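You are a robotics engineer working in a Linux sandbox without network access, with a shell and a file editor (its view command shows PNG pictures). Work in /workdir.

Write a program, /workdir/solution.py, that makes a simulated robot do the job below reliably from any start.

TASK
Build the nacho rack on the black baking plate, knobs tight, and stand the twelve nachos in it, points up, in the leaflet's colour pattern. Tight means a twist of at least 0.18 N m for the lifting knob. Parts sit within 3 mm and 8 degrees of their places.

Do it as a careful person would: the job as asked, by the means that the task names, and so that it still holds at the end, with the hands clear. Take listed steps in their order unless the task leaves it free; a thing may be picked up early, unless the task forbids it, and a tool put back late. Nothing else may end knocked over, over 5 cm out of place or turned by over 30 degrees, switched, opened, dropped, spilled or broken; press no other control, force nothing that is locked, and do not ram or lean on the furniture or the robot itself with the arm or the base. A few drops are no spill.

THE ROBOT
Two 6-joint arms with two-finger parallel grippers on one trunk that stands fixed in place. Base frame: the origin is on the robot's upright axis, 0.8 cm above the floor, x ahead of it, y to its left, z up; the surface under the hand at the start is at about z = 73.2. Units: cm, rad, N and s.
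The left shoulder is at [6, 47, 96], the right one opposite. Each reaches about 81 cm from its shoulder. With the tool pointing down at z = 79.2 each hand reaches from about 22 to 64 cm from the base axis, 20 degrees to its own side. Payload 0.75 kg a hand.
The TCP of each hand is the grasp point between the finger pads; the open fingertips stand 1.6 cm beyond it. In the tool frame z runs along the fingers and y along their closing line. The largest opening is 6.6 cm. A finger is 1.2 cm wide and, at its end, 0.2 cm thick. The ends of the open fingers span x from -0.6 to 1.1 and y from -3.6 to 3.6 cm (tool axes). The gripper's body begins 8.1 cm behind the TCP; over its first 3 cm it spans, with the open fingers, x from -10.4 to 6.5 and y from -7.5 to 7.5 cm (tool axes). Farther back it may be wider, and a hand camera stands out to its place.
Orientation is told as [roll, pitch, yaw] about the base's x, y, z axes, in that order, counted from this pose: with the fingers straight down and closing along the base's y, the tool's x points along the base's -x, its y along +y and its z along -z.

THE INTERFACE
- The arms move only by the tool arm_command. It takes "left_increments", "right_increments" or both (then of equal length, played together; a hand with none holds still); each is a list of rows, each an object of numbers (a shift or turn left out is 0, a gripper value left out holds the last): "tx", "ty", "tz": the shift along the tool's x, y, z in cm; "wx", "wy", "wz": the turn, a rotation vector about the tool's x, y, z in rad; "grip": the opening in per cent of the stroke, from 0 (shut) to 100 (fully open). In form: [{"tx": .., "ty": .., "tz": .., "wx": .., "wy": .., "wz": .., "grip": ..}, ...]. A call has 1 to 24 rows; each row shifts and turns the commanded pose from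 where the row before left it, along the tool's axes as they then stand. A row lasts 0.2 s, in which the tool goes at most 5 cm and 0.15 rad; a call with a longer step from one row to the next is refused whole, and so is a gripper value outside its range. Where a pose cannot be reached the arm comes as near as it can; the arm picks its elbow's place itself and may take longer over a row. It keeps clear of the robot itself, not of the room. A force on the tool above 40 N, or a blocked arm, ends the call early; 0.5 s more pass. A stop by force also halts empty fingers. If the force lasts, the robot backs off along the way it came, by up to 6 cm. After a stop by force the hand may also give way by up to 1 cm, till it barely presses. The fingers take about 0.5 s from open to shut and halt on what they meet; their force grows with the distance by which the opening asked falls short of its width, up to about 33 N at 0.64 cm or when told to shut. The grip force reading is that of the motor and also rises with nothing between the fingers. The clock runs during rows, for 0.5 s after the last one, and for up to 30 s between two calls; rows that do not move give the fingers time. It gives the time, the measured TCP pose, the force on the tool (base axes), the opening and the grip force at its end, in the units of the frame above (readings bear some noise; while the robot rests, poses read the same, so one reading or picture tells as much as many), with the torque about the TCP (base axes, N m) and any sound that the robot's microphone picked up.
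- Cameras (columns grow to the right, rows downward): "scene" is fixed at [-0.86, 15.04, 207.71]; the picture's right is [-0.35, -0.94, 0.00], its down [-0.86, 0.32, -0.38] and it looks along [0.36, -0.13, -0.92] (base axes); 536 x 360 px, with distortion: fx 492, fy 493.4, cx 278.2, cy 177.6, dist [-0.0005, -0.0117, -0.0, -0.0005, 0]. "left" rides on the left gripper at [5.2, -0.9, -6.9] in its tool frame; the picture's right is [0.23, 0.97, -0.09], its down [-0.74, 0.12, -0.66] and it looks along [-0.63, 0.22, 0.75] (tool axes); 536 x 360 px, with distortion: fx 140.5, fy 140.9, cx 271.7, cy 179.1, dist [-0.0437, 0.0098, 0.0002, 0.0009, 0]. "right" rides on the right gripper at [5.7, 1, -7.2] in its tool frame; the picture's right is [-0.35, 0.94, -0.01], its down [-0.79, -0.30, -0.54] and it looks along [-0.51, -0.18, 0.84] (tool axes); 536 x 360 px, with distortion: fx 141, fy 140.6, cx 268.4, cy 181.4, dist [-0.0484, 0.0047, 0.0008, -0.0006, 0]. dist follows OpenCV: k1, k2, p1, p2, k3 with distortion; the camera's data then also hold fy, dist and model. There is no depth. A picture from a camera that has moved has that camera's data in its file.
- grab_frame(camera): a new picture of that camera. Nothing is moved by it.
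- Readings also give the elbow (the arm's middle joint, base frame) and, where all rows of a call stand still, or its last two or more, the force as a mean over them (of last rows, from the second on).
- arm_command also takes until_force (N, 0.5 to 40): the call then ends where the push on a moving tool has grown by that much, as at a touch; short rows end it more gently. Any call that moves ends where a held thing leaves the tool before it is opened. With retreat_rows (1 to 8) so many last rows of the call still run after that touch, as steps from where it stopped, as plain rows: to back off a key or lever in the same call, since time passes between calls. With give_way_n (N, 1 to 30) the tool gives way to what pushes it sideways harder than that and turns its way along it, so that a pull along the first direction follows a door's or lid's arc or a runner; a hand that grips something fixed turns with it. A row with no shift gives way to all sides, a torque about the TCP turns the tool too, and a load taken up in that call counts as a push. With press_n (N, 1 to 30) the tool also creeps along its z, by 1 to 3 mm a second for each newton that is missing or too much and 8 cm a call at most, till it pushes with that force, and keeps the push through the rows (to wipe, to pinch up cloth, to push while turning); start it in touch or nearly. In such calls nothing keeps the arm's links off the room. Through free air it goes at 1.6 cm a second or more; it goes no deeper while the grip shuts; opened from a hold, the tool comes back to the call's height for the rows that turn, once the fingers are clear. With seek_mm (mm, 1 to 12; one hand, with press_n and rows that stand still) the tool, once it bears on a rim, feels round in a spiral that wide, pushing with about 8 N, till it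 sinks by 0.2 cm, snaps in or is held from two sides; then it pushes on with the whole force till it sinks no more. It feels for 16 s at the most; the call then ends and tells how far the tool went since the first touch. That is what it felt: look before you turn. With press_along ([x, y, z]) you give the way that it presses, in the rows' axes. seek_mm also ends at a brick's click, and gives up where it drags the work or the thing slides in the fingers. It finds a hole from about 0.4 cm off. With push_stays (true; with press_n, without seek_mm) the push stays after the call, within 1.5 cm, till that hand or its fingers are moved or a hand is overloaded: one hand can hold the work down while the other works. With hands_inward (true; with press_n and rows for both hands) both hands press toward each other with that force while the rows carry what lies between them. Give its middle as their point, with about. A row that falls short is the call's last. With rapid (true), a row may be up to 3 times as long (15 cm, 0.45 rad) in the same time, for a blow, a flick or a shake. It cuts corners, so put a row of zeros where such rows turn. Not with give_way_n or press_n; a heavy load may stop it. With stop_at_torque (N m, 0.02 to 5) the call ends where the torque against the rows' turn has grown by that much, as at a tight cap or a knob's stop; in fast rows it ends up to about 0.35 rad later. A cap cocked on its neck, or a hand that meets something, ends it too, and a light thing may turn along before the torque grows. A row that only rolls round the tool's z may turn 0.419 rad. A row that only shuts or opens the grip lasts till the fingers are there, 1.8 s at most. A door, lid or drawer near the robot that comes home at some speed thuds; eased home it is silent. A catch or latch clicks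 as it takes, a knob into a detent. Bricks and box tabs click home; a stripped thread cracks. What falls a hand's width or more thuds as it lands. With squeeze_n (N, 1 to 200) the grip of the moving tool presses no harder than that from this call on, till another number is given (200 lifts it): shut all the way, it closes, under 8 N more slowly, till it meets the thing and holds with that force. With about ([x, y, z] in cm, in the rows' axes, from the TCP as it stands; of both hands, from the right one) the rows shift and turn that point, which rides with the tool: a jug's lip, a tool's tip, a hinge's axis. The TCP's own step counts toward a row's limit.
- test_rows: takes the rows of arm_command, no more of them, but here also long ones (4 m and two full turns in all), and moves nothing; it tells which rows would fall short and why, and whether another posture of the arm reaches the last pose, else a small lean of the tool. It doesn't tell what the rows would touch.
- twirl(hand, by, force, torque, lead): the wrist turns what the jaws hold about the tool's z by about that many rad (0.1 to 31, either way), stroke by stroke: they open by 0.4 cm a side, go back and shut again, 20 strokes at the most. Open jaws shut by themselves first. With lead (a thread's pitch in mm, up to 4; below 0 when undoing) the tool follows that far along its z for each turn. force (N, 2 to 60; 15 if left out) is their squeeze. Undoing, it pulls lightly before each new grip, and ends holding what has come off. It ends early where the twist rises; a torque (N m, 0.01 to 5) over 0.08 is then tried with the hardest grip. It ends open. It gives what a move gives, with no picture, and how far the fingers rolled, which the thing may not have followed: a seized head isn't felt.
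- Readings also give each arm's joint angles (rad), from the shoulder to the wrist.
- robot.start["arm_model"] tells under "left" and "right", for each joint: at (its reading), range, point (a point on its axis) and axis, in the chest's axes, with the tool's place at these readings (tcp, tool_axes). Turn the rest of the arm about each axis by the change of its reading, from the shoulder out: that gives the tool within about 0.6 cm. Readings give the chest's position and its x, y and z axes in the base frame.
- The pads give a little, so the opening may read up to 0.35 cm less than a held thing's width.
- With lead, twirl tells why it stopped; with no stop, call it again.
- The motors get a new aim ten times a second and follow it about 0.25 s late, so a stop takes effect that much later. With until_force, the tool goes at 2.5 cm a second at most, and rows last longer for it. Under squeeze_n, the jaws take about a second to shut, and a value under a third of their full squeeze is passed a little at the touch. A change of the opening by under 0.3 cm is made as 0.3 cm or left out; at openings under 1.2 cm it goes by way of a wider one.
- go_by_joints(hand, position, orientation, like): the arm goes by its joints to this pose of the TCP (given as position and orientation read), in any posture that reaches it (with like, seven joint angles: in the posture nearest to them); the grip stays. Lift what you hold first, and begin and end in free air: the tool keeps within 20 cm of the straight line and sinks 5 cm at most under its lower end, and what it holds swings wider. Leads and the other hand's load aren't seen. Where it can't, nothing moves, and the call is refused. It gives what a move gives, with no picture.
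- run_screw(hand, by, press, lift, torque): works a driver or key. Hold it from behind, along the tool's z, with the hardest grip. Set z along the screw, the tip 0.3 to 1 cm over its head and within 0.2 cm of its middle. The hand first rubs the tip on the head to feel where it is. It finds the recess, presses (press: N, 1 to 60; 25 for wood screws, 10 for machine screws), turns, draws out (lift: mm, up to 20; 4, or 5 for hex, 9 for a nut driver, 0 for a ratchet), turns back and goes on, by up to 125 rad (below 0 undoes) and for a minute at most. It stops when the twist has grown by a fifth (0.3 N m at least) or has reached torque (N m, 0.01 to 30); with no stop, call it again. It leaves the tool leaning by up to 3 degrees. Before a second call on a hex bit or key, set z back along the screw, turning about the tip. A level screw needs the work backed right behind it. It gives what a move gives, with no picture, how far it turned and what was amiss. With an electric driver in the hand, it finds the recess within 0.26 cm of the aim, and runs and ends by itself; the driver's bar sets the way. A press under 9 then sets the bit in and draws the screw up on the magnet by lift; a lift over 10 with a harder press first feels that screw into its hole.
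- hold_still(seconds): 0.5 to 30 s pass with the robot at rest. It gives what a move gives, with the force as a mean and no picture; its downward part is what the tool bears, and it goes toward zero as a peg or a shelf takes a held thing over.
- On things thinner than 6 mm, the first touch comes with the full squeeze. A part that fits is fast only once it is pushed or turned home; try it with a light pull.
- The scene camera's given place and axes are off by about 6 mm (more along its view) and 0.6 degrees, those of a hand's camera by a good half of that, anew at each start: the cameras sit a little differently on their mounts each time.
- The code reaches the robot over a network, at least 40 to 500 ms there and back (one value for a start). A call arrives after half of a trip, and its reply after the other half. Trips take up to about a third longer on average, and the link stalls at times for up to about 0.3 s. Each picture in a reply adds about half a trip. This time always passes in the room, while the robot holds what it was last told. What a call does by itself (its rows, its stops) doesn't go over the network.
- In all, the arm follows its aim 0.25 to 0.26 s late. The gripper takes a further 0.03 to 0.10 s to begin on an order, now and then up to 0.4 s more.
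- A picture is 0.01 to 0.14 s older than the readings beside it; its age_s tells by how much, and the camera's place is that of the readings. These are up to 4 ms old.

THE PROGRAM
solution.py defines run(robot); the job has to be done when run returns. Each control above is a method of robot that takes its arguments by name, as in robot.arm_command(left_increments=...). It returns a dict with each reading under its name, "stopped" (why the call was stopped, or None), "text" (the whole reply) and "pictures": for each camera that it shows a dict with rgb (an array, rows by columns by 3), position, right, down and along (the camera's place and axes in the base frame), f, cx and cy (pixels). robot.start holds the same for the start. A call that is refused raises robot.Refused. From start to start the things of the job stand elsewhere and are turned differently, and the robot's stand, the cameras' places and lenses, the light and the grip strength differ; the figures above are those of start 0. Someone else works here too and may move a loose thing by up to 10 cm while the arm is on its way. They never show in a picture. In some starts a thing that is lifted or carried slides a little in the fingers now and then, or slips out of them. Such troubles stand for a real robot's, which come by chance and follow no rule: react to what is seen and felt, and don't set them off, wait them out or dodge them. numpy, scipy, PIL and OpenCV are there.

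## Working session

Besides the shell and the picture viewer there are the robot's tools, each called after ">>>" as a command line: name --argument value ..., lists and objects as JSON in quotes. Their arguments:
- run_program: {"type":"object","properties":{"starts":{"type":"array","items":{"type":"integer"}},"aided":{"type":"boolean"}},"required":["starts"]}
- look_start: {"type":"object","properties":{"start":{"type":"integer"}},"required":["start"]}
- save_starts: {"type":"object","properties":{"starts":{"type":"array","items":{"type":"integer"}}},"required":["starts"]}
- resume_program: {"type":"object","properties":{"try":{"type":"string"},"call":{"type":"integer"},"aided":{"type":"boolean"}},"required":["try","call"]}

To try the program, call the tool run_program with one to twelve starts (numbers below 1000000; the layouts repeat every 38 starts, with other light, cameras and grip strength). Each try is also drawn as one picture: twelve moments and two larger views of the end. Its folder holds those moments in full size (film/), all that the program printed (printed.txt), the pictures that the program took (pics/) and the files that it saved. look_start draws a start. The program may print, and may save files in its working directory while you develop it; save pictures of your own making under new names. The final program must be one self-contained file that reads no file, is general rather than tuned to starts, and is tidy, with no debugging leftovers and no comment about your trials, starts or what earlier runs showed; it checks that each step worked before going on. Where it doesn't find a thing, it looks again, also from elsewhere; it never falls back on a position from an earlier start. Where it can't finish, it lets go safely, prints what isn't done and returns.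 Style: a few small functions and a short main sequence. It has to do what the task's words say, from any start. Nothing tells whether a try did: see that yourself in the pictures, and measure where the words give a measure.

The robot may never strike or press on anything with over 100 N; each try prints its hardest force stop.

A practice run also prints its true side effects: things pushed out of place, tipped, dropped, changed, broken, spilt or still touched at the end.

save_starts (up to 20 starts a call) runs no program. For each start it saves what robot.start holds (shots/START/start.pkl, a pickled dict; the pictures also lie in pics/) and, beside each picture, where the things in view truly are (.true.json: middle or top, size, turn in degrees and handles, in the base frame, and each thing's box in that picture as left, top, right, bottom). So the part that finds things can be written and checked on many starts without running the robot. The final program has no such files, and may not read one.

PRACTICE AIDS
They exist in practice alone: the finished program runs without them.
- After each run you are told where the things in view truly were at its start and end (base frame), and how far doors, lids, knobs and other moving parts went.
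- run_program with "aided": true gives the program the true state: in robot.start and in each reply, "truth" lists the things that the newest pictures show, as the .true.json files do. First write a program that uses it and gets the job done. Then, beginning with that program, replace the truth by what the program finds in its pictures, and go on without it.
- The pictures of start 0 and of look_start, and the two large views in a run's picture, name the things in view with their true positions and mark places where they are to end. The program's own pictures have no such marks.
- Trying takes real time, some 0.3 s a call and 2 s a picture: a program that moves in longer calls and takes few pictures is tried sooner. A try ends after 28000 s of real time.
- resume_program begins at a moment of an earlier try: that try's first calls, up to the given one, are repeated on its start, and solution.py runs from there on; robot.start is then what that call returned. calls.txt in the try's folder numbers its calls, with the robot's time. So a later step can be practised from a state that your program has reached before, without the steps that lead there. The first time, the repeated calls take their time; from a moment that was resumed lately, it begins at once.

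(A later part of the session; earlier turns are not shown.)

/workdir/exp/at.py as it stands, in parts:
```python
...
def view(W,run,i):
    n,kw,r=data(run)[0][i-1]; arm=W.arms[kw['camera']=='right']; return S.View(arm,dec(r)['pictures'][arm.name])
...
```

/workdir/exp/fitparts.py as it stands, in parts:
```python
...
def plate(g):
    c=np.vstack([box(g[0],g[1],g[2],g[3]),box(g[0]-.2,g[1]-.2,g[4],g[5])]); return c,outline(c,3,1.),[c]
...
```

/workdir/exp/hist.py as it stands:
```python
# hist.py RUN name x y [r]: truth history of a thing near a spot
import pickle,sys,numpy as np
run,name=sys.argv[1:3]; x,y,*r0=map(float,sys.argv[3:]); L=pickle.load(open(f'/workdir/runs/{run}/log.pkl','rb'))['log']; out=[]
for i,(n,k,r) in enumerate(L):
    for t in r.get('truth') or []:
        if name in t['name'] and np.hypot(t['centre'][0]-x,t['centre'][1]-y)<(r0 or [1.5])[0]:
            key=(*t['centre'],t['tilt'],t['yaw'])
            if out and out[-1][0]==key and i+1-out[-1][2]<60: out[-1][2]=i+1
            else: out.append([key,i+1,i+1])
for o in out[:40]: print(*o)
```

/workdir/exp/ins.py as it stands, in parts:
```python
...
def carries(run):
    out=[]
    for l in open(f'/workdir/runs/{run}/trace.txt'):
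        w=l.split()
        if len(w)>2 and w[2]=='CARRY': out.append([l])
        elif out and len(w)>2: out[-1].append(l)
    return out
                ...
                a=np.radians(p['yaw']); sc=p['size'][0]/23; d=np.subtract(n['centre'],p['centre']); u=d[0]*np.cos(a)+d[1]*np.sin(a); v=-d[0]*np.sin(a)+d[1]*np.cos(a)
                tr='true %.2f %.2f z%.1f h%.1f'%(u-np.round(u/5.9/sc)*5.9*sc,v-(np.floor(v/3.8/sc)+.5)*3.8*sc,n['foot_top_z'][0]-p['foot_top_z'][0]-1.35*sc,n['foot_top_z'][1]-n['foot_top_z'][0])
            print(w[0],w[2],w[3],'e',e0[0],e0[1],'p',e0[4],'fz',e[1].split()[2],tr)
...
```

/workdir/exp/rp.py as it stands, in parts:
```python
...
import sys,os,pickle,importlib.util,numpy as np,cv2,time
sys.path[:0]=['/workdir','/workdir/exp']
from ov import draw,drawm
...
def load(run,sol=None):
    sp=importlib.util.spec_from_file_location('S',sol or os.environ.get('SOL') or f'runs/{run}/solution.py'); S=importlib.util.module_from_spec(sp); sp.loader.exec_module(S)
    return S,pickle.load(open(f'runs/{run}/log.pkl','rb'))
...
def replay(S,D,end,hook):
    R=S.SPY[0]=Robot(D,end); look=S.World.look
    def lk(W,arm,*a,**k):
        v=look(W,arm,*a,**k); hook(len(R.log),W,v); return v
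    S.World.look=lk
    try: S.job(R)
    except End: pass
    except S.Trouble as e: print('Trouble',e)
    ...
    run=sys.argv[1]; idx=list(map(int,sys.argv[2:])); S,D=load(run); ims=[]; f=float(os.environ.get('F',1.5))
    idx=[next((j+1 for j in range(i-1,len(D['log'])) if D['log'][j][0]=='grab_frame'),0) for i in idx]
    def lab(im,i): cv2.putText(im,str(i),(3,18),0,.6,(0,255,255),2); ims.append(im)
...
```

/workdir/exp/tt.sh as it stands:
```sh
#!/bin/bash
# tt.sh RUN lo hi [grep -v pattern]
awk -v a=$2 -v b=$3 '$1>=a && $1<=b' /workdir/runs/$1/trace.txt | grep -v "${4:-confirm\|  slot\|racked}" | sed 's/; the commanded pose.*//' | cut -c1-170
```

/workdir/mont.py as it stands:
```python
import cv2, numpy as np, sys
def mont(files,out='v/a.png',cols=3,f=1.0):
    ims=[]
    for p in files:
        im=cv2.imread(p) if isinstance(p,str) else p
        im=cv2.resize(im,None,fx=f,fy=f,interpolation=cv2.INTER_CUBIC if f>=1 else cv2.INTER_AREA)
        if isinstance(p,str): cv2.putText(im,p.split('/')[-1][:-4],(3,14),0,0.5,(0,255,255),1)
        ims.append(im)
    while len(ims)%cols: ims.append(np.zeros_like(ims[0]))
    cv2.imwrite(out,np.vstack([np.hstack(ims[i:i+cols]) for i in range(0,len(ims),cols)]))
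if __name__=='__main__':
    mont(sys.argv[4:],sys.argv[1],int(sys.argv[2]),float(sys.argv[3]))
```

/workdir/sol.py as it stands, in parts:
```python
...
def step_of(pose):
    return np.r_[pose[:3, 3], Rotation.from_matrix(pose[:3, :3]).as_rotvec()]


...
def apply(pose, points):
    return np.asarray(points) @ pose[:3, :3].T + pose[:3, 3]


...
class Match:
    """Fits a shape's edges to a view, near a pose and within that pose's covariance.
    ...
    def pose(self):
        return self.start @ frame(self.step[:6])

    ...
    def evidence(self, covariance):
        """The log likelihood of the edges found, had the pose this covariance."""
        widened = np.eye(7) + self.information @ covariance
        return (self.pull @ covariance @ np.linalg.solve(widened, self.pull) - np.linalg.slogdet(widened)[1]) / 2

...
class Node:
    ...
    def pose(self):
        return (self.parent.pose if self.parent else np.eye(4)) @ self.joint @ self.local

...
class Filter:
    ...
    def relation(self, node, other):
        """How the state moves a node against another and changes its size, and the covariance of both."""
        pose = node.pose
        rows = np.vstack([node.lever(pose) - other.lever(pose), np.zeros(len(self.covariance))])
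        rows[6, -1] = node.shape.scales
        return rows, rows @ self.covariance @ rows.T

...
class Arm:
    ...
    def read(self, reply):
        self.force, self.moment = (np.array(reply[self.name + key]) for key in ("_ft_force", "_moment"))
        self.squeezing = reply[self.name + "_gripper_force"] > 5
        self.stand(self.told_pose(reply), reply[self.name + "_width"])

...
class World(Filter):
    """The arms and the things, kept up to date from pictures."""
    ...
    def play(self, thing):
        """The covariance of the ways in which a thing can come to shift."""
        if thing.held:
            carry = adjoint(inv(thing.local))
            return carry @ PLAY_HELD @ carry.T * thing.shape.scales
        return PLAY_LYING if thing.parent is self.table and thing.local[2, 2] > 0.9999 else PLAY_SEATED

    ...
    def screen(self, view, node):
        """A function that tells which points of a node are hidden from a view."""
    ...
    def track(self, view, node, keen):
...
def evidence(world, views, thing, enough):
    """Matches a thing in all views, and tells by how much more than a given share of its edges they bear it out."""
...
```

```bash
cd /workdir && for a in "032_start35 859" "036_start12 557" "036_start25 595" "036_start25 717"; do python exp/ins.py $a; done
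```

```text
859 t1266 CARRY green nacho [47.44 32.23 75.45] to [33.06 -0.87 76.35] left 0.21 [-0.00 0.00 3.23] [0.00 0.00 -1.00]
879 close -0.21 e 0.46 0.08 p 0.04 fz 1.40 true -0.11 -0.11 z1.3 h4.5
885 close 0.26 e -0.01 -0.08 p 1.87 fz 0.50 true 0.52 -0.03 z2.1 h4.5
887 close 0.12 e -0.18 0.05 p 2.06 fz 0.20 true 0.70 -0.17 z2.0 h4.5
888 close 0.09 e -0.19 0.11 p 2.06 fz 0.70 true 0.68 -0.26 z1.9 h4.5
889 close -0.13 e 0.18 0.21 p 1.13 fz -0.20 true 0.37 -0.30 z1.7 h4.5
894 close -0.26 e 0.14 0.15 p 1.46 fz 1.10 true 0.37 -0.30 z2.3 h4.7
901 close -0.14 e 0.21 0.06 p -7.73 fz 0.50 true 0.91 -0.11 z2.2 h4.8
902 TROUBLE 902 t1324 TROUBLE the green nacho does not go into
557 t751 CARRY yellow nacho [33.67 -36.83 92.61] to [43.97 -3.17 75.73] right 0.01 [0.16 0.00 3.26] [0.16 0.00 -0.99]
565 lower 1.21 e -0.09 0.11 p 11.74 fz 10.00 true -0.47 0.01 z0.7 h4.5
566 seek it sank and bears again, or is held from two sides
567 lower 1.59 e 0.44 -0.01 p 1.64 fz 4.50 true -0.10 0.14 z-0.1 h5.3
568 lower 1.57 e 0.41 0.04 p 1.76 fz 5.00 true -0.10 0.14 z-0.1 h5.3
569 lower 1.59 e 0.41 0.03 p 1.97 fz 5.70 true -0.10 0.14 z-0.1 h5.2
577 lower 1.60 e 0.10 0.07 p 1.11 fz 9.60 true 0.16 0.02 z-0.1 h5.3
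578 seek 578 t799 seek None [-5.80 -5.50 7.20]
579 lower 1.29 e 0.24 0.01 p 0.59 fz 7.20 true 0.29 -0.04 z-0.1 h4.5
581 close 0.19 e 0.47 -0.04 p 4.12 fz 7.80 true 0.51 0.07 z0.9 h4.4
585 close 0.25 e -0.32 0.01 p -1.26 fz 0.90 true 0.67 -0.08 z1.5 h4.6
587 close -0.04 e 0.13 -0.30 p -3.91 fz 2.10 true 0.41 0.04 z1.4 h4.6
588 close -0.20 e 0.06 -0.07 p -3.20 fz 1.00 true 0.39 -0.19 z1.2 h4.6
588 lower 0.87 e 0.06 -0.07 p -3.20 fz 1.00 true 0.39 -0.19 z1.2 h4.6
589 lower 0.52 e 0.00 -0.00 p -2.94 fz 1.00 true 0.51 -0.25 z0.9 h4.5
590 lower 0.51 e 0.01 0.00 p -2.95 fz 3.30 true 0.51 -0.25 z0.9 h4.5
591 lower 0.44 e 0.08 -0.02 p -2.95 fz 6.60 true 0.42 -0.28 z0.9 h4.4
592 seek it sank and bears again, or is held from two sides
593 lower -0.48 e 0.45 -0.27 p -3.55 fz 1.80 true 0.13 -0.07 z-0.1 h4.6
594 TROUBLE 594 t825 TROUBLE the yellow nacho does not go into
595 t894 CARRY red nacho [53.97 23.92 73.66] to [47.11 2.94 74.60] left 0.61 [-0.09 0.00 3.35] [-0.17 0.00 -0.98]
614 close 0.00 e 0.30 0.02 p -6.04 fz 1.10 true 0.08 0.10 z0.3 h5.0
615 close -0.15 e 0.11 -0.03 p -5.00 fz 1.20 true 0.19 0.19 z0.2 h4.9
615 lower 0.99 e 0.11 -0.03 p -5.00 fz 1.20 true 0.19 0.19 z0.2 h4.9
616 lower 0.92 e 0.04 -0.06 p -4.59 fz 5.00 true 0.29 0.18 z0.2 h4.8
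617 lower 0.67 e 0.06 -0.02 p -4.22 fz 3.30 true 0.19 0.19 z-0.0 h4.8
618 lower 0.65 e 0.05 -0.03 p -4.00 fz 7.10 true 0.19 0.19 z-0.0 h4.8
619 seek 619 t943 seek None [1.90 -6.40 10.00]
620 lower 0.65 e 0.42 -0.50 p -3.32 fz 10.00 true -0.20 0.21 z-0.0 h4.6
631 lower 1.61 e -0.05 -0.16 p -0.28 fz 9.50 true 0.39 0.17 z1.0 h4.7
632 seek it sank and bears again, or is held from two sides
633 lower 0.63 e 0.47 0.20 p -1.06 fz 0.30 true -0.04 -0.09 z-0.0 h4.7
634 lower 0.67 e 0.27 0.08 p -0.40 fz 2.20 true 0.17 -0.01 z0.1 h4.7
635 lower 0.63 e 0.24 0.02 p -0.11 fz 5.00 true 0.08 0.10 z-0.0 h4.8
636 lower 0.57 e 0.07 -0.14 p 0.41 fz 10.50 true 0.19 0.19 z-0.0 h4.7
642 close 0.16 e 0.30 0.08 p -3.75 fz 1.20 true 0.49 0.16 z1.0 h4.7
643 close 0.09 e 0.04 0.05 p -3.01 fz 3.90 true 0.69 0.13 z0.9 h4.8
643 lower 1.24 e 0.04 0.05 p -3.01 fz 3.90 true 0.69 0.13 z0.9 h4.8
644 lower 1.21 e -0.21 -0.08 p -2.30 fz 4.50 true 0.90 0.21 z0.8 h4.9
645 lower 1.21 e -0.22 -0.09 p -2.30 fz 6.00 true 0.90 0.21 z0.8 h4.9
646 seek 646 t1000 seek None [10.80 -6.40 5.90]
647 lower 0.61 e 0.65 0.25 p -1.02 fz 5.90 true 0.25 -0.22 z-0.1 h5.8
648 TROUBLE 648 t1004 TROUBLE the red nacho does not go into i
717 t1116 CARRY green nacho [52.65 -34.00 73.67] to [47.53 -2.88 74.61] right 0.67 [-0.09 0.00 3.35] [-0.17 0.00 -0.98]
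735 close 0.26 e -0.02 0.02 p -0.07 fz 1.30 true -0.07 -0.00 z1.1 h4.7
736 close 0.20 e 0.18 -0.22 p -0.51 fz 5.80 true -0.24 0.22 z1.0 h4.7
737 close 0.12 e 0.13 -0.19 p -0.75 fz 5.70 true -0.24 0.22 z1.0 h4.7
738 close 0.12 e -0.20 0.27 p 0.06 fz 1.20 true 0.10 -0.23 z0.9 h4.8
739 close -0.86 e -0.25 0.09 p 0.17 fz 7.60 true 0.13 -0.03 z-0.0 h4.7
745 lower 1.42 e -0.03 -0.18 p 2.24 fz 8.60 true -0.14 0.21 z0.9 h4.7
746 seek it sank and bears again, or is held from two sides
747 lower 0.50 e -0.39 0.01 p 2.22 fz 5.60 true 0.25 0.15 z-0.0 h4.6
754 close -0.15 e -0.12 0.09 p 0.07 fz 1.50 true 0.03 -0.02 z0.4 h4.9
754 lower 0.99 e -0.12 0.09 p 0.07 fz 1.50 true 0.03 -0.02 z0.4 h4.9
755 lower 0.66 e -0.09 0.04 p 0.18 fz 2.00 true 0.04 0.08 z0.1 h4.8
756 lower 0.47 e -0.07 -0.08 p 0.07 fz 8.60 true -0.06 0.09 z-0.0 h4.8
757 seek 757 t1188 seek None [10.50 13.20 5.00]
758 lower 0.56 e -0.23 0.24 p -1.23 fz 5.00 true 0.20 -0.24 z-0.0 h4.7
759 lower 0.47 e -0.27 0.16 p -1.11 fz 10.20 true 0.21 -0.15 z-0.0 h4.7
766 TROUBLE 766 t1199 TROUBLE the green nacho does not go into
```

```bash
cd /workdir && cat > exp/t_held.py <<'E'
# t_held.py RUN.. : held nacho estimate against truth at each look (replay)
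import sys; sys.path[:0]=['/workdir/exp']
from rp import *
for run in sys.argv[1:]:
    S,D=load(run); L=D['log']; out=[]; track=S.World.track
    def err(W,node,i):
        T=next(r for n,k,r in L[i-1::-1] if n!='grab_frame').get('truth') or []; p=next((t for t in T if 'plate' in t['name']),None)
        if not p: return None
        d0=np.array(p['centre'])-W.plate.pose[:3,3]; d0[2]=p['foot_top_z'][0]-W.plate.pose[2,3]
        mid=S.apply(node.pose,np.array((0,0,2.2))*node.size)+d0; n=min((t for t in T if 'nacho' in t['name']),key=lambda t:np.linalg.norm(t['centre']-mid),default=None)
        e=n and node.pose[:3,:3].T@(n['centre']-mid)
        return e if n and np.linalg.norm(e)<2.5 else None
    def tr(W,view,node,keen):
        if not(node.shape in S.NACHOS and node.held): return track(W,view,node,keen)
        i=len(S.SPY[0].log); e0=err(W,node,i); rows,sure=W.relation(node,view.arm.camera); play=np.pad(W.play(node),(0,1))
        nar=S.Match(view,node,2*sure+.01*play,W.screen(view,node)); l0=node.local
        m=track(W,view,node,keen); ev=m.evidence(sure+play)-m.evidence(sure) if m.count else 0
        out.append(dict(i=i,own=view.arm.tool is node.parent,nq=nar.quality,q=m.quality,wide=m.doubt>nar.doubt,ev=ev,sound=bool(m.count and m.sound),e0=e0,e1=err(W,node,i),step=S.step_of(np.linalg.inv(l0)@node.local),id=W.nodes.index(node),count=m.count,col=node.shape.name[0]))
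        return m
    S.World.track=tr; replay(S,D,10**6,lambda *a:None); pickle.dump(out,open(f'/tmp/held_{run}.pkl','wb'))
E
(python exp/t_held.py 036_start{1,4,12,13,16,18} > /tmp/h1 2>&1 & python exp/t_held.py 036_start{19,20,22,25,26} 032_start35 > /tmp/h2 2>&1; wait); grep -v "^Trouble\|^The rack" /tmp/h1 /tmp/h2 | head; cat > /tmp/hs.py <<'E'
import pickle,glob,numpy as np
np.set_printoptions(precision=2,suppress=True,linewidth=200)
N=0
for f in sorted(glob.glob('/tmp/held_*.pkl')):
    O=pickle.load(open(f,'rb')); N+=len(O); last=None
    for o in O:
        big=o['e0'] is not None and np.hypot(o['e0'][0],o['e0'][2])>.4; lo=o['sound'] and o['q']>.6 and o['ev']>5
        if o['own'] and (big or lo) and last!=o['id']:
            last=o['id']; print(f[10:-4],o['i'],o['col'],'n%d nq%.2f q%.2f ev%.0f'%(o['count'],o['nq'],o['q'],o['ev']),'LOOSE' if lo else '',o['e0'],o['e1'],'%.0f'%np.degrees(o['step'][4]))
print(N)
E
python /tmp/hs.py
```

```text
032_start35 652 y n29 nq0.84 q0.90 ev7 LOOSE [-0.06  0.06  0.09] [-0.12  0.07  0.14] 1
032_start35 755 g n37 nq0.56 q0.67 ev6 LOOSE [-0.04 -0.02  0.06] [ 0.04 -0.06  0.09] -6
032_start35 848 r n23 nq0.92 q0.96 ev6 LOOSE [ 0.16 -0.05  0.15] [ 0.11 -0.05  0.26] 2
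032_start35 878 g n34 nq0.75 q0.84 ev45 LOOSE [ 0.1  -0.1   0.13] [ 0.46 -0.08  0.43] -2
036_start1 592 r n29 nq0.84 q0.84 ev6 LOOSE [-0.11 -0.13  0.02] [ 0.01 -0.12  0.01] -4
036_start1 652 y n35 nq0.97 q0.97 ev8 LOOSE None None -0
036_start1 710 r n30 nq0.86 q1.00 ev34 LOOSE [-0.19 -0.09  0.14] [ 0.02 -0.08  0.38] -3
036_start1 767 r n29 nq0.83 q0.94 ev7 LOOSE [-0.14 -0.15  0.23] [-0.06 -0.14  0.41] -2
036_start12 559 y n39 nq0.70 q0.89 ev48 LOOSE [ 0.11  0.04 -0.06] [ 0.09 -0.01 -0.04] 2
036_start13 736 g n24 nq0.94 q0.94 ev9 LOOSE [0.02 0.   0.13] [ 0.05 -0.02  0.11] -1
036_start13 914 r n26 nq0.79 q0.96 ev8 LOOSE [-0.05 -0.04  0.13] [-0.1  -0.05  0.34] 0
036_start16 1114 r n36 nq0.87 q0.90 ev9 LOOSE [0.09 0.02 0.09] [0.12 0.07 0.03] -9
036_start16 1173 r n33 nq1.00 q1.00 ev-6  [-0.06 -0.    0.41] [-0.06 -0.    0.4 ] -0
036_start18 1061 r n34 nq0.58 q0.77 ev113 LOOSE [0.27 0.14 0.24] [0.12 0.12 0.59] -4
036_start19 810 g n37 nq0.87 q0.87 ev-2  [ 0.06  0.07 -0.43] [ 0.17  0.11 -0.39] 0
036_start19 935 y n30 nq0.57 q0.81 ev5 LOOSE None None 1
036_start19 968 r n31 nq0.95 q0.95 ev6 LOOSE [ 0.09 -0.09  0.16] [-0.01 -0.08  0.21] 3
036_start20 564 r n41 nq0.98 q0.98 ev-4  [-0.54 -0.14 -1.07] [-0.52 -0.12 -1.06] 0
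036_start20 615 y n38 nq0.81 q0.85 ev20 LOOSE None None 13
036_start20 663 g n39 nq0.88 q0.88 ev7 LOOSE [0.02 0.04 0.05] [0.   0.07 0.06] 3
036_start20 784 r n35 nq1.00 q1.00 ev5 LOOSE [-0.1   0.03  0.01] [-0.03  0.04  0.07] -3
036_start20 1001 r n37 nq0.81 q0.81 ev-4  [ 0.62  0.04 -1.09] [ 0.66  0.05 -1.11] 0
036_start20 1091 g n33 nq0.78 q0.88 ev8 LOOSE [-0.09  0.04  0.15] [-0.09  0.02  0.31] 6
036_start22 793 g n33 nq0.74 q0.80 ev-2  [ 0.09 -0.01 -0.62] [ 0.09  0.01 -0.6 ] -0
036_start22 970 g n73 nq0.87 q0.87 ev-2  [ 0.59  0.27 -1.02] [ 0.63  0.22 -0.97] 0
036_start22 1266 g n35 nq0.55 q0.73 ev89 LOOSE [-0.03 -0.05 -0.  ] [ 0.18 -0.01  0.32] 9
036_start22 1293 r n35 nq0.59 q0.81 ev36 LOOSE [-0.    0.07  0.08] [-0.04  0.12  0.06] 5
036_start22 1493 g n36 nq0.53 q0.67 ev7 LOOSE [-0.02  0.11  0.18] [0.27 0.09 0.14] -6
036_start25 610 r n31 nq0.94 q0.94 ev-3  [-0.28 -0.11 -0.57] [-0.29 -0.13 -0.53] 0
036_start25 741 g n37 nq0.88 q0.88 ev6 LOOSE [-0.08  0.02 -0.36] [-0.05  0.07 -0.48] -3
036_start25 1040 y n31 nq0.67 q0.95 ev102 LOOSE None None -6
036_start25 1105 r n27 nq0.52 q0.88 ev-2  [-0.58 -0.02  0.16] [-0.52 -0.03  0.14] -0
036_start4 757 g n45 nq0.68 q0.76 ev63 LOOSE [ 0.05 -0.09 -0.15] [ 0.43 -0.11 -0.05] 7
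534
```

```bash
cd /workdir; python exp/hist.py 036_start20 beetroot 48.3 5.3 2 | head -22; grep CARRY runs/036_start20/trace.txt | awk '$1>500 && $1<760' | cut -c1-110; python exp/ins.py 036_start20 $(grep CARRY runs/036_start20/trace.txt | awk '$1>500 && $1<564 {print $1}' | tail -1)
```

```text
(48.5, 5.0, 80.8, 90, -86.0) 563 564
(48.2, 5.1, 79.9, 90, -86.0) 565 565
(48.2, 5.2, 79.4, 90, -86.0) 566 566
(48.2, 5.2, 79.3, 90, -86.0) 567 567
(48.1, 5.6, 79.5, 90, -86.0) 568 568
(48.3, 5.7, 79.5, 89, -86.0) 569 569
(48.4, 5.6, 79.2, 89, -86.0) 570 570
(48.3, 5.6, 79.1, 89, -86.0) 571 571
(48.3, 5.5, 78.8, 88, -86.0) 572 572
(48.4, 5.6, 78.6, 88, -86.0) 573 574
(48.4, 5.6, 78.6, 87, -86.0) 575 575
(48.4, 5.4, 78.3, 86, -86.0) 576 577
(48.4, 5.4, 78.3, 87, -87.0) 578 581
(48.3, 5.4, 78.3, 90, -87.0) 582 802
(48.3, 5.5, 78.3, 90, -87.0) 803 878
(48.9, 5.5, 78.1, 74, -88.0) 879 879
(49.4, 5.4, 82.5, 88, 95.0) 879 879
(48.9, 5.5, 78.1, 74, -88.0) 880 880
(49.4, 5.4, 82.5, 88, 95.0) 880 880
(48.6, 5.5, 78.2, 78, -87.0) 881 881
(49.1, 5.3, 82.6, 88, 95.0) 881 881
(48.4, 5.3, 78.2, 87, -86.0) 882 882
549 t710 CARRY red nacho [44.08 -25.51 76.77] to [48.43 5.17 75.78] right 2.87 [-1.41 0.00 0.20] [0.34 0.00 0.
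598 t779 CARRY yellow nacho [51.43 -20.20 74.87] to [49.35 -6.57 75.78] right 0.41 [0.09 0.00 3.35] [0.17 0.00
645 t837 CARRY green nacho [57.32 32.19 74.87] to [48.87 -0.73 75.78] left 1.09 [-0.09 0.00 3.42] [0.34 0.00 -
675 t879 CARRY green nacho [47.48 -19.53 74.87] to [45.46 -6.96 75.77] right 0.21 [-0.00 0.00 3.23] [0.00 0.00
703 t910 CARRY yellow nacho [53.67 33.83 74.87] to [44.69 4.86 75.77] left 0.26 [-0.00 0.00 3.23] [0.00 0.00 -
733 t948 CARRY red nacho [55.41 -20.77 74.87] to [45.09 -1.03 75.77] right 0.58 [0.09 0.00 3.35] [0.17 0.00 -0
549 t710 CARRY red nacho [44.08 -25.51 76.77] to [48.43 5.17 75.78] right 2.87 [-1.41 0.00 0.20] [0.34 0.00 0.94]
567 close 0.23 e -0.50 0.08 p 10.02 fz 0.40 true 0.11 -0.01 z1.3 h4.6
570 close 0.18 e -0.03 -0.05 p 6.33 fz 0.60 true -0.27 0.22 z1.2 h4.7
571 close 0.08 e 0.04 0.01 p 5.65 fz 0.70 true -0.28 0.12 z1.1 h4.7
571 lower 1.18 e 0.04 0.01 p 5.65 fz 0.70 true -0.28 0.12 z1.1 h4.7
572 lower 0.86 e -0.04 0.04 p 5.26 fz 0.90 true -0.18 0.12 z0.7 h4.8
573 lower 0.68 e 0.04 -0.03 p 4.56 fz 2.10 true -0.27 0.22 z0.5 h4.9
574 lower 0.66 e 0.06 -0.04 p 4.27 fz 4.10 true -0.27 0.22 z0.5 h4.9
575 lower 0.63 e 0.06 -0.04 p 3.76 fz 6.10 true -0.27 0.22 z0.4 h5.0
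576 seek it sank and bears again, or is held from two sides
577 lower 0.31 e 0.21 0.01 p 0.95 fz 3.10 true -0.08 0.21 z-0.2 h5.5
578 lower 0.32 e 0.23 0.02 p 0.56 fz 5.60 true -0.08 0.21 z-0.2 h5.5
579 lower 0.32 e 0.23 0.00 p 0.88 fz 7.70 true -0.08 0.21 z-0.2 h5.5
580 lower 0.31 e 0.23 -0.00 p 0.90 fz 10.20 true -0.08 0.21 z-0.2 h5.5
594 close 0.19 e 0.09 0.02 p -0.51 fz 1.30 true -0.08 0.11 z-0.1 h5.4
595 close 0.09 e 0.03 0.09 p -0.50 fz 1.40 true -0.08 0.11 z-0.1 h5.4
```

```bash
cd /workdir && grep "CARRY\|TROUBLE\|SLIDE\|FOUND\|STRAY\|shown\|STRAI" runs/036_start22/trace.txt | awk '$1>760' | cut -c1-150;  python exp/ins.py 036_start22 $(grep CARRY runs/036_start22/trace.txt | awk '$1>700 && $1<793 {print $1}' | tail -1)
```

```text
778 t1239 CARRY green nacho [58.02 37.91 74.95] to [43.20 -4.14 75.79] left 1.29 [0.60 0.00 3.19] [-0.34 0.00 -0.94]
807 t1299 TROUBLE the plate is not where it was
813 t1312 shown 0.96 0.79 [-0.07 0.05 -0.16 0.33 4.07 0.21]
858 t1393 FOUND (1 2 4 2 2 4 4 4) 0.93 3
889 t1438 CARRY green nacho [42.99 11.44 86.19] to [40.34 -2.82 75.80] left 0.23 [0.62 -0.02 3.56] [-0.31 -0.01 -0.95]
891 t1447 TROUBLE the green nacho is not in the left hand
939 t1532 FOUND (1 2 4 2 2 4 3 4) 0.93 3
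950 t1562 STRAY green nacho ([40.98 33.60 74.68] [-0.00 -1.00 0.00])
950 t1562 CARRY green nacho [42.16 31.91 74.68] to None left 5.50 [-0.47 -1.73 0.97] [0.00 1.00 0.00]
986 t1627 CARRY green nacho [35.25 -0.59 91.50] to None right 6.20 [1.65 0.31 0.33] [-0.62 -0.16 0.77]
1006 t1669 CARRY green nacho [36.31 -0.32 92.57] to [40.36 -2.86 75.81] left 0.91 [-2.55 0.14 1.03] [0.87 -0.02 0.49]
1059 t1785 TROUBLE the green nacho does not go into its place
1065 t1797 shown 0.95 0.81 [0.30 0.01 0.83 -1.32 -8.15 0.41]
1110 t1879 FOUND (1 2 4 2 2 4 4 4) 0.93 4
1110 t1879 CARRY green nacho [32.66 38.16 95.45] to [36.00 22.00 74.51] left 0.35 [-1.40 0.08 2.19] [0.95 -0.03 0.31]
1120 t1895 CARRY green nacho [34.93 21.97 76.65] to [39.68 -1.67 75.82] left 0.59 [-1.72 0.00 0.52] [0.77 0.00 0.64]
1151 t1952 CARRY yellow nacho [50.18 -22.87 74.98] to [36.25 -0.68 75.82] right 0.18 [-0.00 0.00 3.23] [0.00 0.00 -1.00]
1182 t1995 CARRY green nacho [61.16 35.75 74.98] to [39.28 9.87 75.82] left 0.26 [-0.00 0.00 3.23] [0.00 0.00 -1.00]
1219 t2050 CARRY red nacho [53.79 -23.82 74.98] to [37.75 4.60 75.82] right 0.45 [0.09 0.00 3.35] [0.17 0.00 -0.98]
1246 t2089 CARRY green nacho [60.54 28.07 74.98] to [34.34 5.64 75.82] left 0.29 [-0.00 0.00 3.23] [0.00 0.00 -1.00]
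1275 t2134 CARRY red nacho [64.30 33.60 74.98] to [32.81 0.32 75.82] left 0.60 [0.09 0.00 3.35] [0.17 0.00 -0.98]
1303 t2178 CARRY yellow nacho [55.60 -17.38 74.98] to [35.90 10.93 75.82] right 1.15 [-0.09 0.00 3.42] [0.34 0.00 -0.94]
1332 t2219 STRAIGHTEN red nacho [46.06 7.93 77.88]
1348 t2244 STRAIGHTEN green nacho [44.52 2.67 77.88]
1363 t2263 STRAIGHTEN yellow nacho [43.02 -2.64 77.88]
1378 t2287 STRAIGHTEN yellow nacho [42.62 8.94 77.87]
1394 t2310 SLIDE [59.30 32.95 74.51] [63.64 30.97 74.49] 1.49 0.26 [-0.48 0.87 0.13 0.19 0.84 0.50 -0.22 -0.33 -0.26 0.00 -0.97 3.29]
1456 t2417 FOUND (1 2 4 2 2 4 4 4) 0.93 1
1456 t2417 CARRY green nacho [34.09 5.10 75.81] to [39.63 -1.67 75.83] left 0.59 [0.09 0.00 3.35] [0.17 0.00 -0.98]
1506 t2518 CARRY green nacho [39.05 -2.03 76.57] to [33.67 6.06 75.84] left 1.17 [-0.00 0.00 3.23] [0.00 0.00 -1.00]
1514 t2529 TROUBLE the green nacho is not in the left hand
778 t1239 CARRY green nacho [58.02 37.91 74.95] to [43.20 -4.14 75.79] left 1.29 [0.60 0.00 3.19] [-0.34 0.00 -0.94]
797 close 0.21 e -0.09 -0.03 p -0.26 fz 1.70 true 0.00 0.02 z0.7 h4.2
798 close -0.07 e -0.06 -0.06 p -0.14 fz 0.30 true 0.00 0.02 z0.4 h4.2
799 close -0.08 e -0.05 -0.06 p -0.14 fz 0.60 true 0.00 0.02 z0.4 h4.2
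799 lower 0.96 e -0.05 -0.06 p -0.14 fz 0.60 true 0.00 0.02 z0.4 h4.2
800 lower 0.58 e 0.11 0.04 p -0.38 fz 0.20 true -0.16 -0.14 z0.0 h4.2
801 lower 0.51 e 0.08 0.00 p -0.37 fz 1.30 true -0.19 -0.04 z0.0 h4.1
802 lower 0.44 e 0.00 -0.08 p -0.26 fz 7.00 true -0.09 -0.01 z-0.1 h4.2
803 seek 803 t1294 seek None [-5.90 1.00 4.80]
804 lower 0.49 e -0.43 -0.79 p 12.73 fz 4.80 true -0.24 0.15 z-0.1 h4.2
805 lower 0.44 e -0.36 -0.71 p 10.68 fz 7.50 true -0.21 0.06 z-0.1 h4.2
807 TROUBLE 807 t1299 TROUBLE the plate is not where it was
```

```bash
cd /workdir && exp/tt.sh 036_start22 1456 1456 "  slot" | cut -c1-110 | head -40; python exp/hist.py 036_start22 spinach 34 5.6 2 | tail -8;  python exp/ins.py 036_start22 1246; python exp/ins.py 036_start22 1120
```

```text
1456 t2417   confirm plate [39.44 4.13 76.54] [0.00 0.00 1.00] 0.85 2598.82
1456 t2417   confirm board [64.81 30.60 75.22] [0.00 0.00 1.00] 0.97 310.71
1456 t2417   confirm board [51.09 -19.66 75.21] [0.00 0.00 1.00] 0.99 703.40
1456 t2417   confirm red nacho [45.93 7.94 77.86] [0.00 0.05 1.00] 0.75 214.99
1456 t2417   racked [0.06 -0.01 -0.02 2.99 -0.05 -0.19]
1456 t2417   confirm green nacho [44.44 2.60 77.86] [0.00 0.04 1.00] 0.73 153.49
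1456 t2417   racked [0.09 -0.00 -0.01 2.28 -0.10 -0.70]
1456 t2417   confirm yellow nacho [43.00 -2.51 77.68] [-0.01 0.03 1.00] 0.73 134.87
1456 t2417   racked [-0.12 0.00 -0.20 1.74 0.47 -0.70]
1456 t2417   confirm yellow nacho [42.59 9.02 77.86] [-0.00 0.08 1.00] 0.77 179.78
1456 t2417   racked [-0.05 0.07 -0.01 4.65 0.04 0.61]
1456 t2417   confirm red nacho [40.95 3.66 77.52] [0.02 0.17 0.99] 0.83 112.14
1456 t2417   racked [0.07 0.15 -0.33 9.82 -0.98 -0.26]
1456 t2417   confirm green nacho [39.62 -1.82 78.30] [0.24 0.07 0.97] 0.75 222.01
1456 t2417   racked [0.65 0.18 0.48 4.16 -14.00 0.50]
1456 t2417   confirm green nacho [39.23 9.97 77.59] [-0.01 0.05 1.00] 0.76 186.34
1456 t2417   racked [-0.07 0.05 -0.28 2.78 0.60 0.50]
1456 t2417   confirm red nacho [37.68 4.48 77.61] [0.02 0.01 1.00] 0.82 155.13
1456 t2417   racked [0.18 0.01 -0.28 0.77 -1.26 1.94]
1456 t2417   confirm yellow nacho [36.29 -0.74 77.33] [-0.12 -0.02 0.99] 0.82 87.48
1456 t2417   racked [-0.22 0.05 -0.54 -1.01 6.92 0.64]
1456 t2417   confirm yellow nacho [35.77 11.02 77.63] [-0.02 0.05 1.00] 0.80 173.16
1456 t2417   racked [-0.14 -0.01 -0.25 2.85 0.95 3.35]
1456 t2417   confirm green nacho [34.24 5.55 77.81] [0.23 -0.01 0.97] 0.75 161.39
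1456 t2417   racked [0.52 -0.09 -0.02 -0.77 -13.11 0.86]
1456 t2417   confirm red nacho [32.72 0.22 77.86] [0.00 0.03 1.00] 0.81 143.05
1456 t2417   racked [0.09 -0.01 -0.02 1.55 -0.07 -0.35]
1456 t2417 FOUND (1 2 4 2 2 4 4 4) 0.93 1
1456 t2417 PLATE [39.44 4.12 74.52] [37.94 4.12 74.52] -105.98 0.19 0.00
1456 t2417 CARRY green nacho [34.09 5.10 75.81] to [39.63 -1.67 75.83] left 0.59 [0.09 0.00 3.35] [0.17 0.00 -
(34.3, 5.5, 78.9, 91, 74.0) 1269 1269
(34.3, 5.5, 78.6, 91, 74.0) 1270 1270
(34.4, 5.5, 78.5, 93, 75.0) 1271 1271
(34.3, 5.5, 78.5, 92, 75.0) 1272 1272
(34.3, 5.8, 78.2, 90, 75.0) 1273 1343
(34.2, 5.8, 78.2, 90, 75.0) 1344 1467
(34.2, 5.8, 78.2, 90, 74.0) 1468 1468
(34.1, 5.9, 82.1, 91, 74.0) 1469 1469
1246 t2089 CARRY green nacho [60.54 28.07 74.98] to [34.34 5.64 75.82] left 0.29 [-0.00 0.00 3.23] [0.00 0.00 -1.00]
1267 close 0.29 e 0.06 0.09 p -8.06 fz 1.80 true 0.38 0.03 z1.6 h4.2
1268 close 0.10 e 0.03 0.02 p -7.02 fz 1.50 true 0.35 0.12 z1.4 h4.3
1268 lower 1.14 e 0.03 0.02 p -7.02 fz 1.50 true 0.35 0.12 z1.4 h4.3
1269 lower 0.68 e 0.03 0.03 p -6.15 fz 1.80 true 0.35 0.12 z0.9 h4.4
1270 lower 0.36 e -0.01 0.00 p -5.52 fz 6.40 true 0.35 0.12 z0.6 h4.4
1271 lower 0.25 e 0.02 -0.04 p -4.83 fz 14.00 true 0.32 0.22 z0.4 h4.6
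1120 t1895 CARRY green nacho [34.93 21.97 76.65] to [39.68 -1.67 75.82] left 0.59 [-1.72 0.00 0.52] [0.77 0.00 0.64]
1142 close 0.11 e 0.14 0.03 p -4.08 fz 1.30 true -0.34 0.12 z-1.0 h6.2
1143 close 0.07 e -0.05 0.04 p -3.39 fz 1.90 true -0.12 0.08 z-1.0 h6.2
1143 lower 1.11 e -0.05 0.04 p -3.39 fz 1.90 true -0.12 0.08 z-1.0 h6.2
1144 lower 0.80 e -0.00 0.06 p -2.65 fz 7.70 true -0.21 0.06 z-1.3 h6.2
1145 seek 1145 t1945 seek None [5.10 -7.30 7.40]
1146 lower 0.32 e 0.30 0.03 p -2.81 fz 7.40 true -0.24 0.15 z-1.8 h6.3
1147 lower 0.29 e 0.26 -0.02 p -2.70 fz 11.60 true -0.24 0.15 z-1.8 h6.3
```

```bash
cd /workdir && cat src/g_find.py
```

```text
# ---------------------------------------------------------------- finding things

CELL = 0.3
CELLS = np.stack(np.meshgrid(np.arange(12, 90, CELL), np.arange(-54, 63, CELL), [0], indexing="ij"), -1)[:, :, 0]


def balance(world, views):
    """Sets each camera's gains so that the table has its usual green."""
    for arm in world.arms:
        colours = []
        for view in (view for view in views if view.arm is arm):
            view.enter()
            pixels = view.pixels(grid(range(30, 62), range(-36, 46), [world.level]))
            colours.append(view.sample(pixels[None])[0, view.shows(pixels, view.cover(arm.fingers))])
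        colours = np.vstack(colours) / arm.gain + 1
        colours = colours[colours[:, 1] > 30]
        green = colours[:, 1] / colours[:, 0] + 0.3 * np.minimum(colours[:, 1] / colours[:, 2], 1.4)
        low, high = np.percentile(green, (60, 92))
        arm.gain = np.float32((0.78, 1.0, 0.8) / np.median(colours[(green >= low) & (green <= high)], axis=0))


def top_map(world, views, colour, height):
    """How like a colour the cells at a height over the table look, as a mean over the views that show them."""
    points, total, weights = apply(world.table.pose @ shift(z=height), CELLS), 0, 0.03
    for view in views:
        view.enter()
        pixels, sight = view.pixels(points), view.pose[:3, 3] - points
        shown = view.shows(pixels, view.cover(view.arm.fingers + world.things, points[0, 0, 2] - 0.2))
        weight = shown * (sight[..., 2] * 25 / (sight ** 2).sum(-1)) ** 2
        total, weights = total + weight * likeness(view.hues(pixels), colour), weights + weight
    return np.float32(total / weights)


def candidates(world, cells, height, shape, rest):
    """Poses on the table, best first, at which a map of some height is high within a shape and low around it."""
    reach = int(norm(apply(rest, shape.corners)[:, :2], axis=1).max() * world.scale / CELL) + 6
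    patch = grid(*[np.arange(-reach, reach + 1) * CELL / world.scale] * 2, [height]).reshape(2 * reach + 1, -1, 3)
    yaws, scores = np.arange(-90, 90.01, 200 if shape is KNOB else 35 / shape.radius) * DEG, []
    for yaw in yaws:
        outside = shape.distance(apply(inv(turn(z=yaw) @ rest), patch))
        inner, outer = outside < 0.1, abs(outside - 0.9) < 0.45
        scores.append(cv2.filter2D(cells, -1, inner / inner.sum() - outer / outer.sum()))
    best, yaws = np.max(scores, 0) * (0.65 * world.surface + 0.35 * world.open), yaws[np.argmax(scores, 0)]
    while best.max() > 0.12:
        cell = np.unravel_index(best.argmax(), best.shape)
        pose = shift(*CELLS[cell]) @ turn(z=yaws[cell]) @ rest
        yield pose
        best[(shape.distance(apply(inv(pose), CELLS)) < 1) & (norm(CELLS - CELLS[cell], axis=-1) < 4)] = 0


def map_table(world, views):
    """Notes the table's outline, and its open part. Whatever is neither bare table nor a known thing counts as a steep hill."""
    bare = top_map(world, views, TABLE_COLOUR, 0) > 0.3
    for thing in world.things:
        bare |= thing.distance(apply(world.table.pose, CELLS + (0, 0, 0.5))) < 1.5
    bare = cv2.morphologyEx(np.uint8(bare), cv2.MORPH_OPEN, np.ones((7, 7)))
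    hull = cv2.convexHull(cv2.findNonZero(bare)) if bare.any() else np.zeros((1, 2), np.int32)
    bare = cv2.morphologyEx(bare, cv2.MORPH_CLOSE, np.ones((5, 5)))
    world.surface = cv2.fillConvexPoly(np.zeros_like(bare), hull, 1)
    unknown = (1 - bare) & (world.surface | (CELLS[..., 0] > 55) & (CELLS[..., 1] > -30))
    world.hills = (cv2.distanceTransform(unknown, cv2.DIST_L2, 3) * CELL * 2).clip(0, 30)
    world.open = world.surface & (cv2.distanceTransform(np.uint8(world.hills < 8), cv2.DIST_L2, 3) * CELL > 5.4)
    world.hills[CELLS[..., 0] < 19] = 0
    world.hills[CELLS[..., 0] < 16] = PLATFORM[1] - world.level


def evidence(world, views, thing, enough):
    """Matches a thing in all views, and tells by how much more than a given share of its edges they bear it out."""
    views = sorted(views, key=lambda view: norm(view.pose[:3, 3] - thing.middle))
    for view in views:
        view.matches.pop(thing, None)
    for view in views * 2:
        world.see(view, [thing])
    matches = [view.matches[thing] for view in views if thing in view.matches]
    weights = np.array([match.count * match.share for match in matches]) * any(match.sound for match in matches)
    trace("  confirm", thing.shape.name, thing.middle, thing.pose[2, :3], weights @ [match.quality for match in matches] / (weights.sum() + 3), weights.sum())
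    return weights @ [match.quality - enough for match in matches] - 3 * enough


def confirm(world, views, thing, enough=None):
    """Gives a thing up as lost unless the views bear it out."""
    saved = world.save()
    if evidence(world, views, thing, enough or ENOUGH[thing.shape]) < 0:
        world.restore(saved)
        thing.lose()


def find(world, views, shape, rest=np.eye(4), colour=None):
    """Looks for the lost things of a shape among those that stand upright on the table."""
    if not world.lost(shape):
        return
    height, wide = min(shape.bodies[0][:, 2].max(), 2.3), 0.25 + shape.radius / 25
    cells = top_map(world, views, colour or COLOURS[shape], height * world.scale) ** 0.7
    poses = (pose for pose in candidates(world, cells, height, shape, rest)
             if all(other.distance(apply(world.table.pose @ pose, shape.middle)) > 0.1 for other in world.things))
    for pose in itertools.islice(poses, 24):
        for thing in world.lost(shape)[:1]:
            thing.put(world.table, pose, spread(wide, 0, 0, 2 + 25 / shape.radius))
            confirm(world, views, thing)


def face_hues(world, views, nacho):
    """The colour of a nacho's face against that of its board, as a weighted median over the views."""
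    rows = [np.zeros((4, 1)) + [[0], [0], [0], [0.02]]]
    for view in views:
        view.enter()
        sight = apply(inv(nacho.pose), view.pose[:3, 3])
        points = apply(nacho.pose, np.array([(-0.7, 0, 1.8), (0.7, 0, 1.8), (0, 0, 2), (0, 0, 2.4)]) * nacho.size)
        wood = apply(nacho.parent.pose, grid([0], (-4, -2, 0, 2, 4), [1.5]) * nacho.size)
        wood = wood[view.within(view.pixels(wood)) & ~world.screen(view, nacho.parent)(wood)]
        if len(wood):
            shown = view.within(view.pixels(points)) & ~world.screen(view, nacho)(points, 1.2)
            hues = np.squeeze(view.hues(view.pixels(points)[None])) - np.median(view.hues(view.pixels(wood)[None]), axis=2)
            rows.append(np.vstack([hues, shown * (25 * sight[1] / (sight @ sight)) ** 2]))
    *hues, weights = np.hstack(rows)
    return [np.sort(hue)[np.searchsorted(np.cumsum(weights[np.argsort(hue)]), weights.sum() / 2)] for hue in hues]


def find_slotted_nachos(world, views, board):
    """Shares the lost nachos out among a board's slots by their colours; slots may stay empty."""
    lost = world.lost(*NACHOS)
    probes = [Node(world, board, scaled(slot, board.size), np.zeros(6), RED) for slot in BOARD_SLOTS]
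    world.nodes += probes
    hues = [face_hues(world, views, probe) for probe in probes]
    del world.nodes[-len(probes):]
    means, widths = zip(*[SLOT_COLOURS[nacho.shape] for nacho in lost], *[SLOT_COLOURS[None]] * len(probes))
    for slot, k in zip(*linear_sum_assignment(norm((np.array(hues)[:, None] - means) / widths, axis=2))):
        trace("  slot", np.array(hues[slot]), k < len(lost) and lost[k].shape.name)
        if k < len(lost):
            lost[k].fit(board, probes[slot].local)
```

```bash
cd /workdir && cat > /tmp/ab.py <<'E'
import sys,glob,re,numpy as np,collections
sys.argv=['x','zzz']; exec(open('/workdir/exp/ins.py').read())
fin=collections.defaultdict(list); sk=collections.defaultdict(list)
for d in sorted(glob.glob('/workdir/runs/03[26]_*')):
    run=d.split('/')[-1]
    for c in carries(run):
        kind='nacho' if 'nacho' in c[0] else c[0].split()[3]; z=float(re.findall(r'to \[(.*?)\]',c[0]+'to [0 0 0]')[0].split()[2])
        ev=[(l.split()[2],l) for l in c if l.split()[2] in('lower','seek','close','left','TROUBLE','stroke')]
        for i,(k,l) in enumerate(ev[:-1]):
            if k=='lower' and ev[i+1][0] in('left','stroke'): fin[kind].append((float(l.split()[3]),run[2:3]+run[9:],l.split()[0]))
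            if k=='seek' and ev[i+1][0]=='lower':
                j=i+1
                while j+1<len(ev) and ev[j+1][0]=='lower': j+=1
                sk[kind].append((float(ev[i-1][1].split()[3]),float(ev[j][1].split()[3]),'N' if 'None' in l else 's' if 'sank' in l else '?'))
for k in fin:
    a=np.array([f[0] for f in fin[k]]); print(k,len(a),np.percentile(a,[0,5,50,90,95]),sorted(fin[k])[-12:] if k=='nacho' else sorted(a)[-6:])
for k in sk: print(k,' '.join('%.2f>%.2f%s'%s for s in sorted(sk[k])))
E
python /tmp/ab.py
```

```text
bar 84 [-0.09   -0.0185  0.06    0.104   0.137 ] [np.float64(0.12), np.float64(0.14), np.float64(0.14), np.float64(0.15), np.float64(0.17), np.float64(0.24)]
rail 130 [-0.16   -0.111   0.03    0.071   0.1255] [np.float64(0.13), np.float64(0.14), np.float64(0.19), np.float64(0.21), np.float64(0.31), np.float64(0.73)]
knob 48 [-0.08    0.0035  0.51    0.652   0.68  ] [np.float64(0.64), np.float64(0.68), np.float64(0.68), np.float64(0.68), np.float64(0.72), np.float64(0.74)]
nacho 225 [-0.28  -0.19  -0.04   0.086  0.228] [(0.23, '625', '833'), (0.24, '625', '1120'), (0.25, '622', '1271'), (0.25, '625', '865'), (0.26, '613', '624'), (0.29, '622', '1147'), (0.3, '619', '823'), (0.31, '618', '1067'), (0.31, '620', '580'), (0.35, '64', '777'), (1.32, '622', '1116'), (2.3, '620', '900')]
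rail 0.58>0.03s 0.70>-0.10s 0.75>-0.12s 0.86>0.01s 0.90>0.06s 0.93>-0.05s 0.94>0.03N 0.97>-0.12s 0.97>-0.12s 0.99>0.21s 1.00>-0.06s 1.00>-0.02s 1.04>-0.12s 1.04>0.51s 1.05>-0.01s 1.05>0.03s 1.07>0.05s 1.07>0.06s 1.09>0.53s 1.10>-0.05s 1.11>-0.01s 1.17>0.00s 2.01>-0.00s 2.32>-0.01s 2.33>0.07s 2.38>-0.05s 2.40>0.05s 2.42>-0.16N 2.49>-0.15s 2.50>0.05s 2.50>0.09s 2.52>0.39s 2.53>-0.06s 2.56>1.95s 2.61>0.07s 2.67>1.91s 2.71>0.16s
knob 0.78>0.68N 0.85>0.83N 0.87>0.82N 0.99>0.37s 1.01>0.50s 1.01>0.53s 1.03>0.51s 1.05>0.51s 1.05>0.68s 1.06>0.43s 1.09>0.72s 1.15>0.49s 1.15>0.81s 1.17>0.82N 1.19>0.50s 1.19>0.61s 1.21>0.62s 1.22>0.60s 1.24>0.60s
nacho 0.38>0.30N 0.44>-0.48s 0.44>0.44N 0.46>-0.22s 0.47>0.47N 0.52>0.65N 0.54>-0.26s 0.57>-0.18s 0.57>-0.15N 0.61>-0.26N 0.61>-0.02s 0.63>-0.14N 0.63>0.31s 0.64>-0.07N 0.64>0.55N 0.65>0.65N 0.66>-0.28s 0.67>-0.18s 0.71>0.70N 0.73>-0.19s 0.74>-0.12s 0.76>-0.25s 0.76>-0.17s 0.78>0.55N 0.79>-0.06s 0.79>0.54s 0.80>0.26s 0.80>0.29N 0.81>-0.17s 0.81>0.06s 0.82>-0.08s 0.84>0.24s 0.87>-0.11s 0.87>0.20s 0.88>0.25s 0.88>0.59s 0.90>0.16s 0.94>0.50s 1.01>0.77s 1.03>0.22s 1.06>0.14N 1.16>-0.06s 1.16>0.40s 1.17>0.13s 1.20>0.23s 1.20>0.35s 1.21>0.61N 1.21>1.59s 1.42>0.50s 1.60>1.29N 1.61>0.57s
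bar 0.75>-0.06s 0.76>-0.03s 0.80>0.08s 0.84>0.04s 0.85>0.01s 0.89>0.08s 0.91>0.08s 0.92>0.02s 0.92>0.05s 0.93>0.04s 0.93>0.07s 0.94>0.06s 0.95>0.08s 0.97>-0.09s 0.97>0.06s 0.97>0.07s 0.98>0.07s 0.98>0.07s 0.98>0.08s 0.99>0.06s 0.99>0.07s 0.99>0.08s 1.00>0.05s 1.00>0.11s 1.02>0.08s 1.07>0.08s 2.15>-0.00s 2.19>0.04s 2.20>0.06s 2.24>0.06s 2.26>0.07s
```

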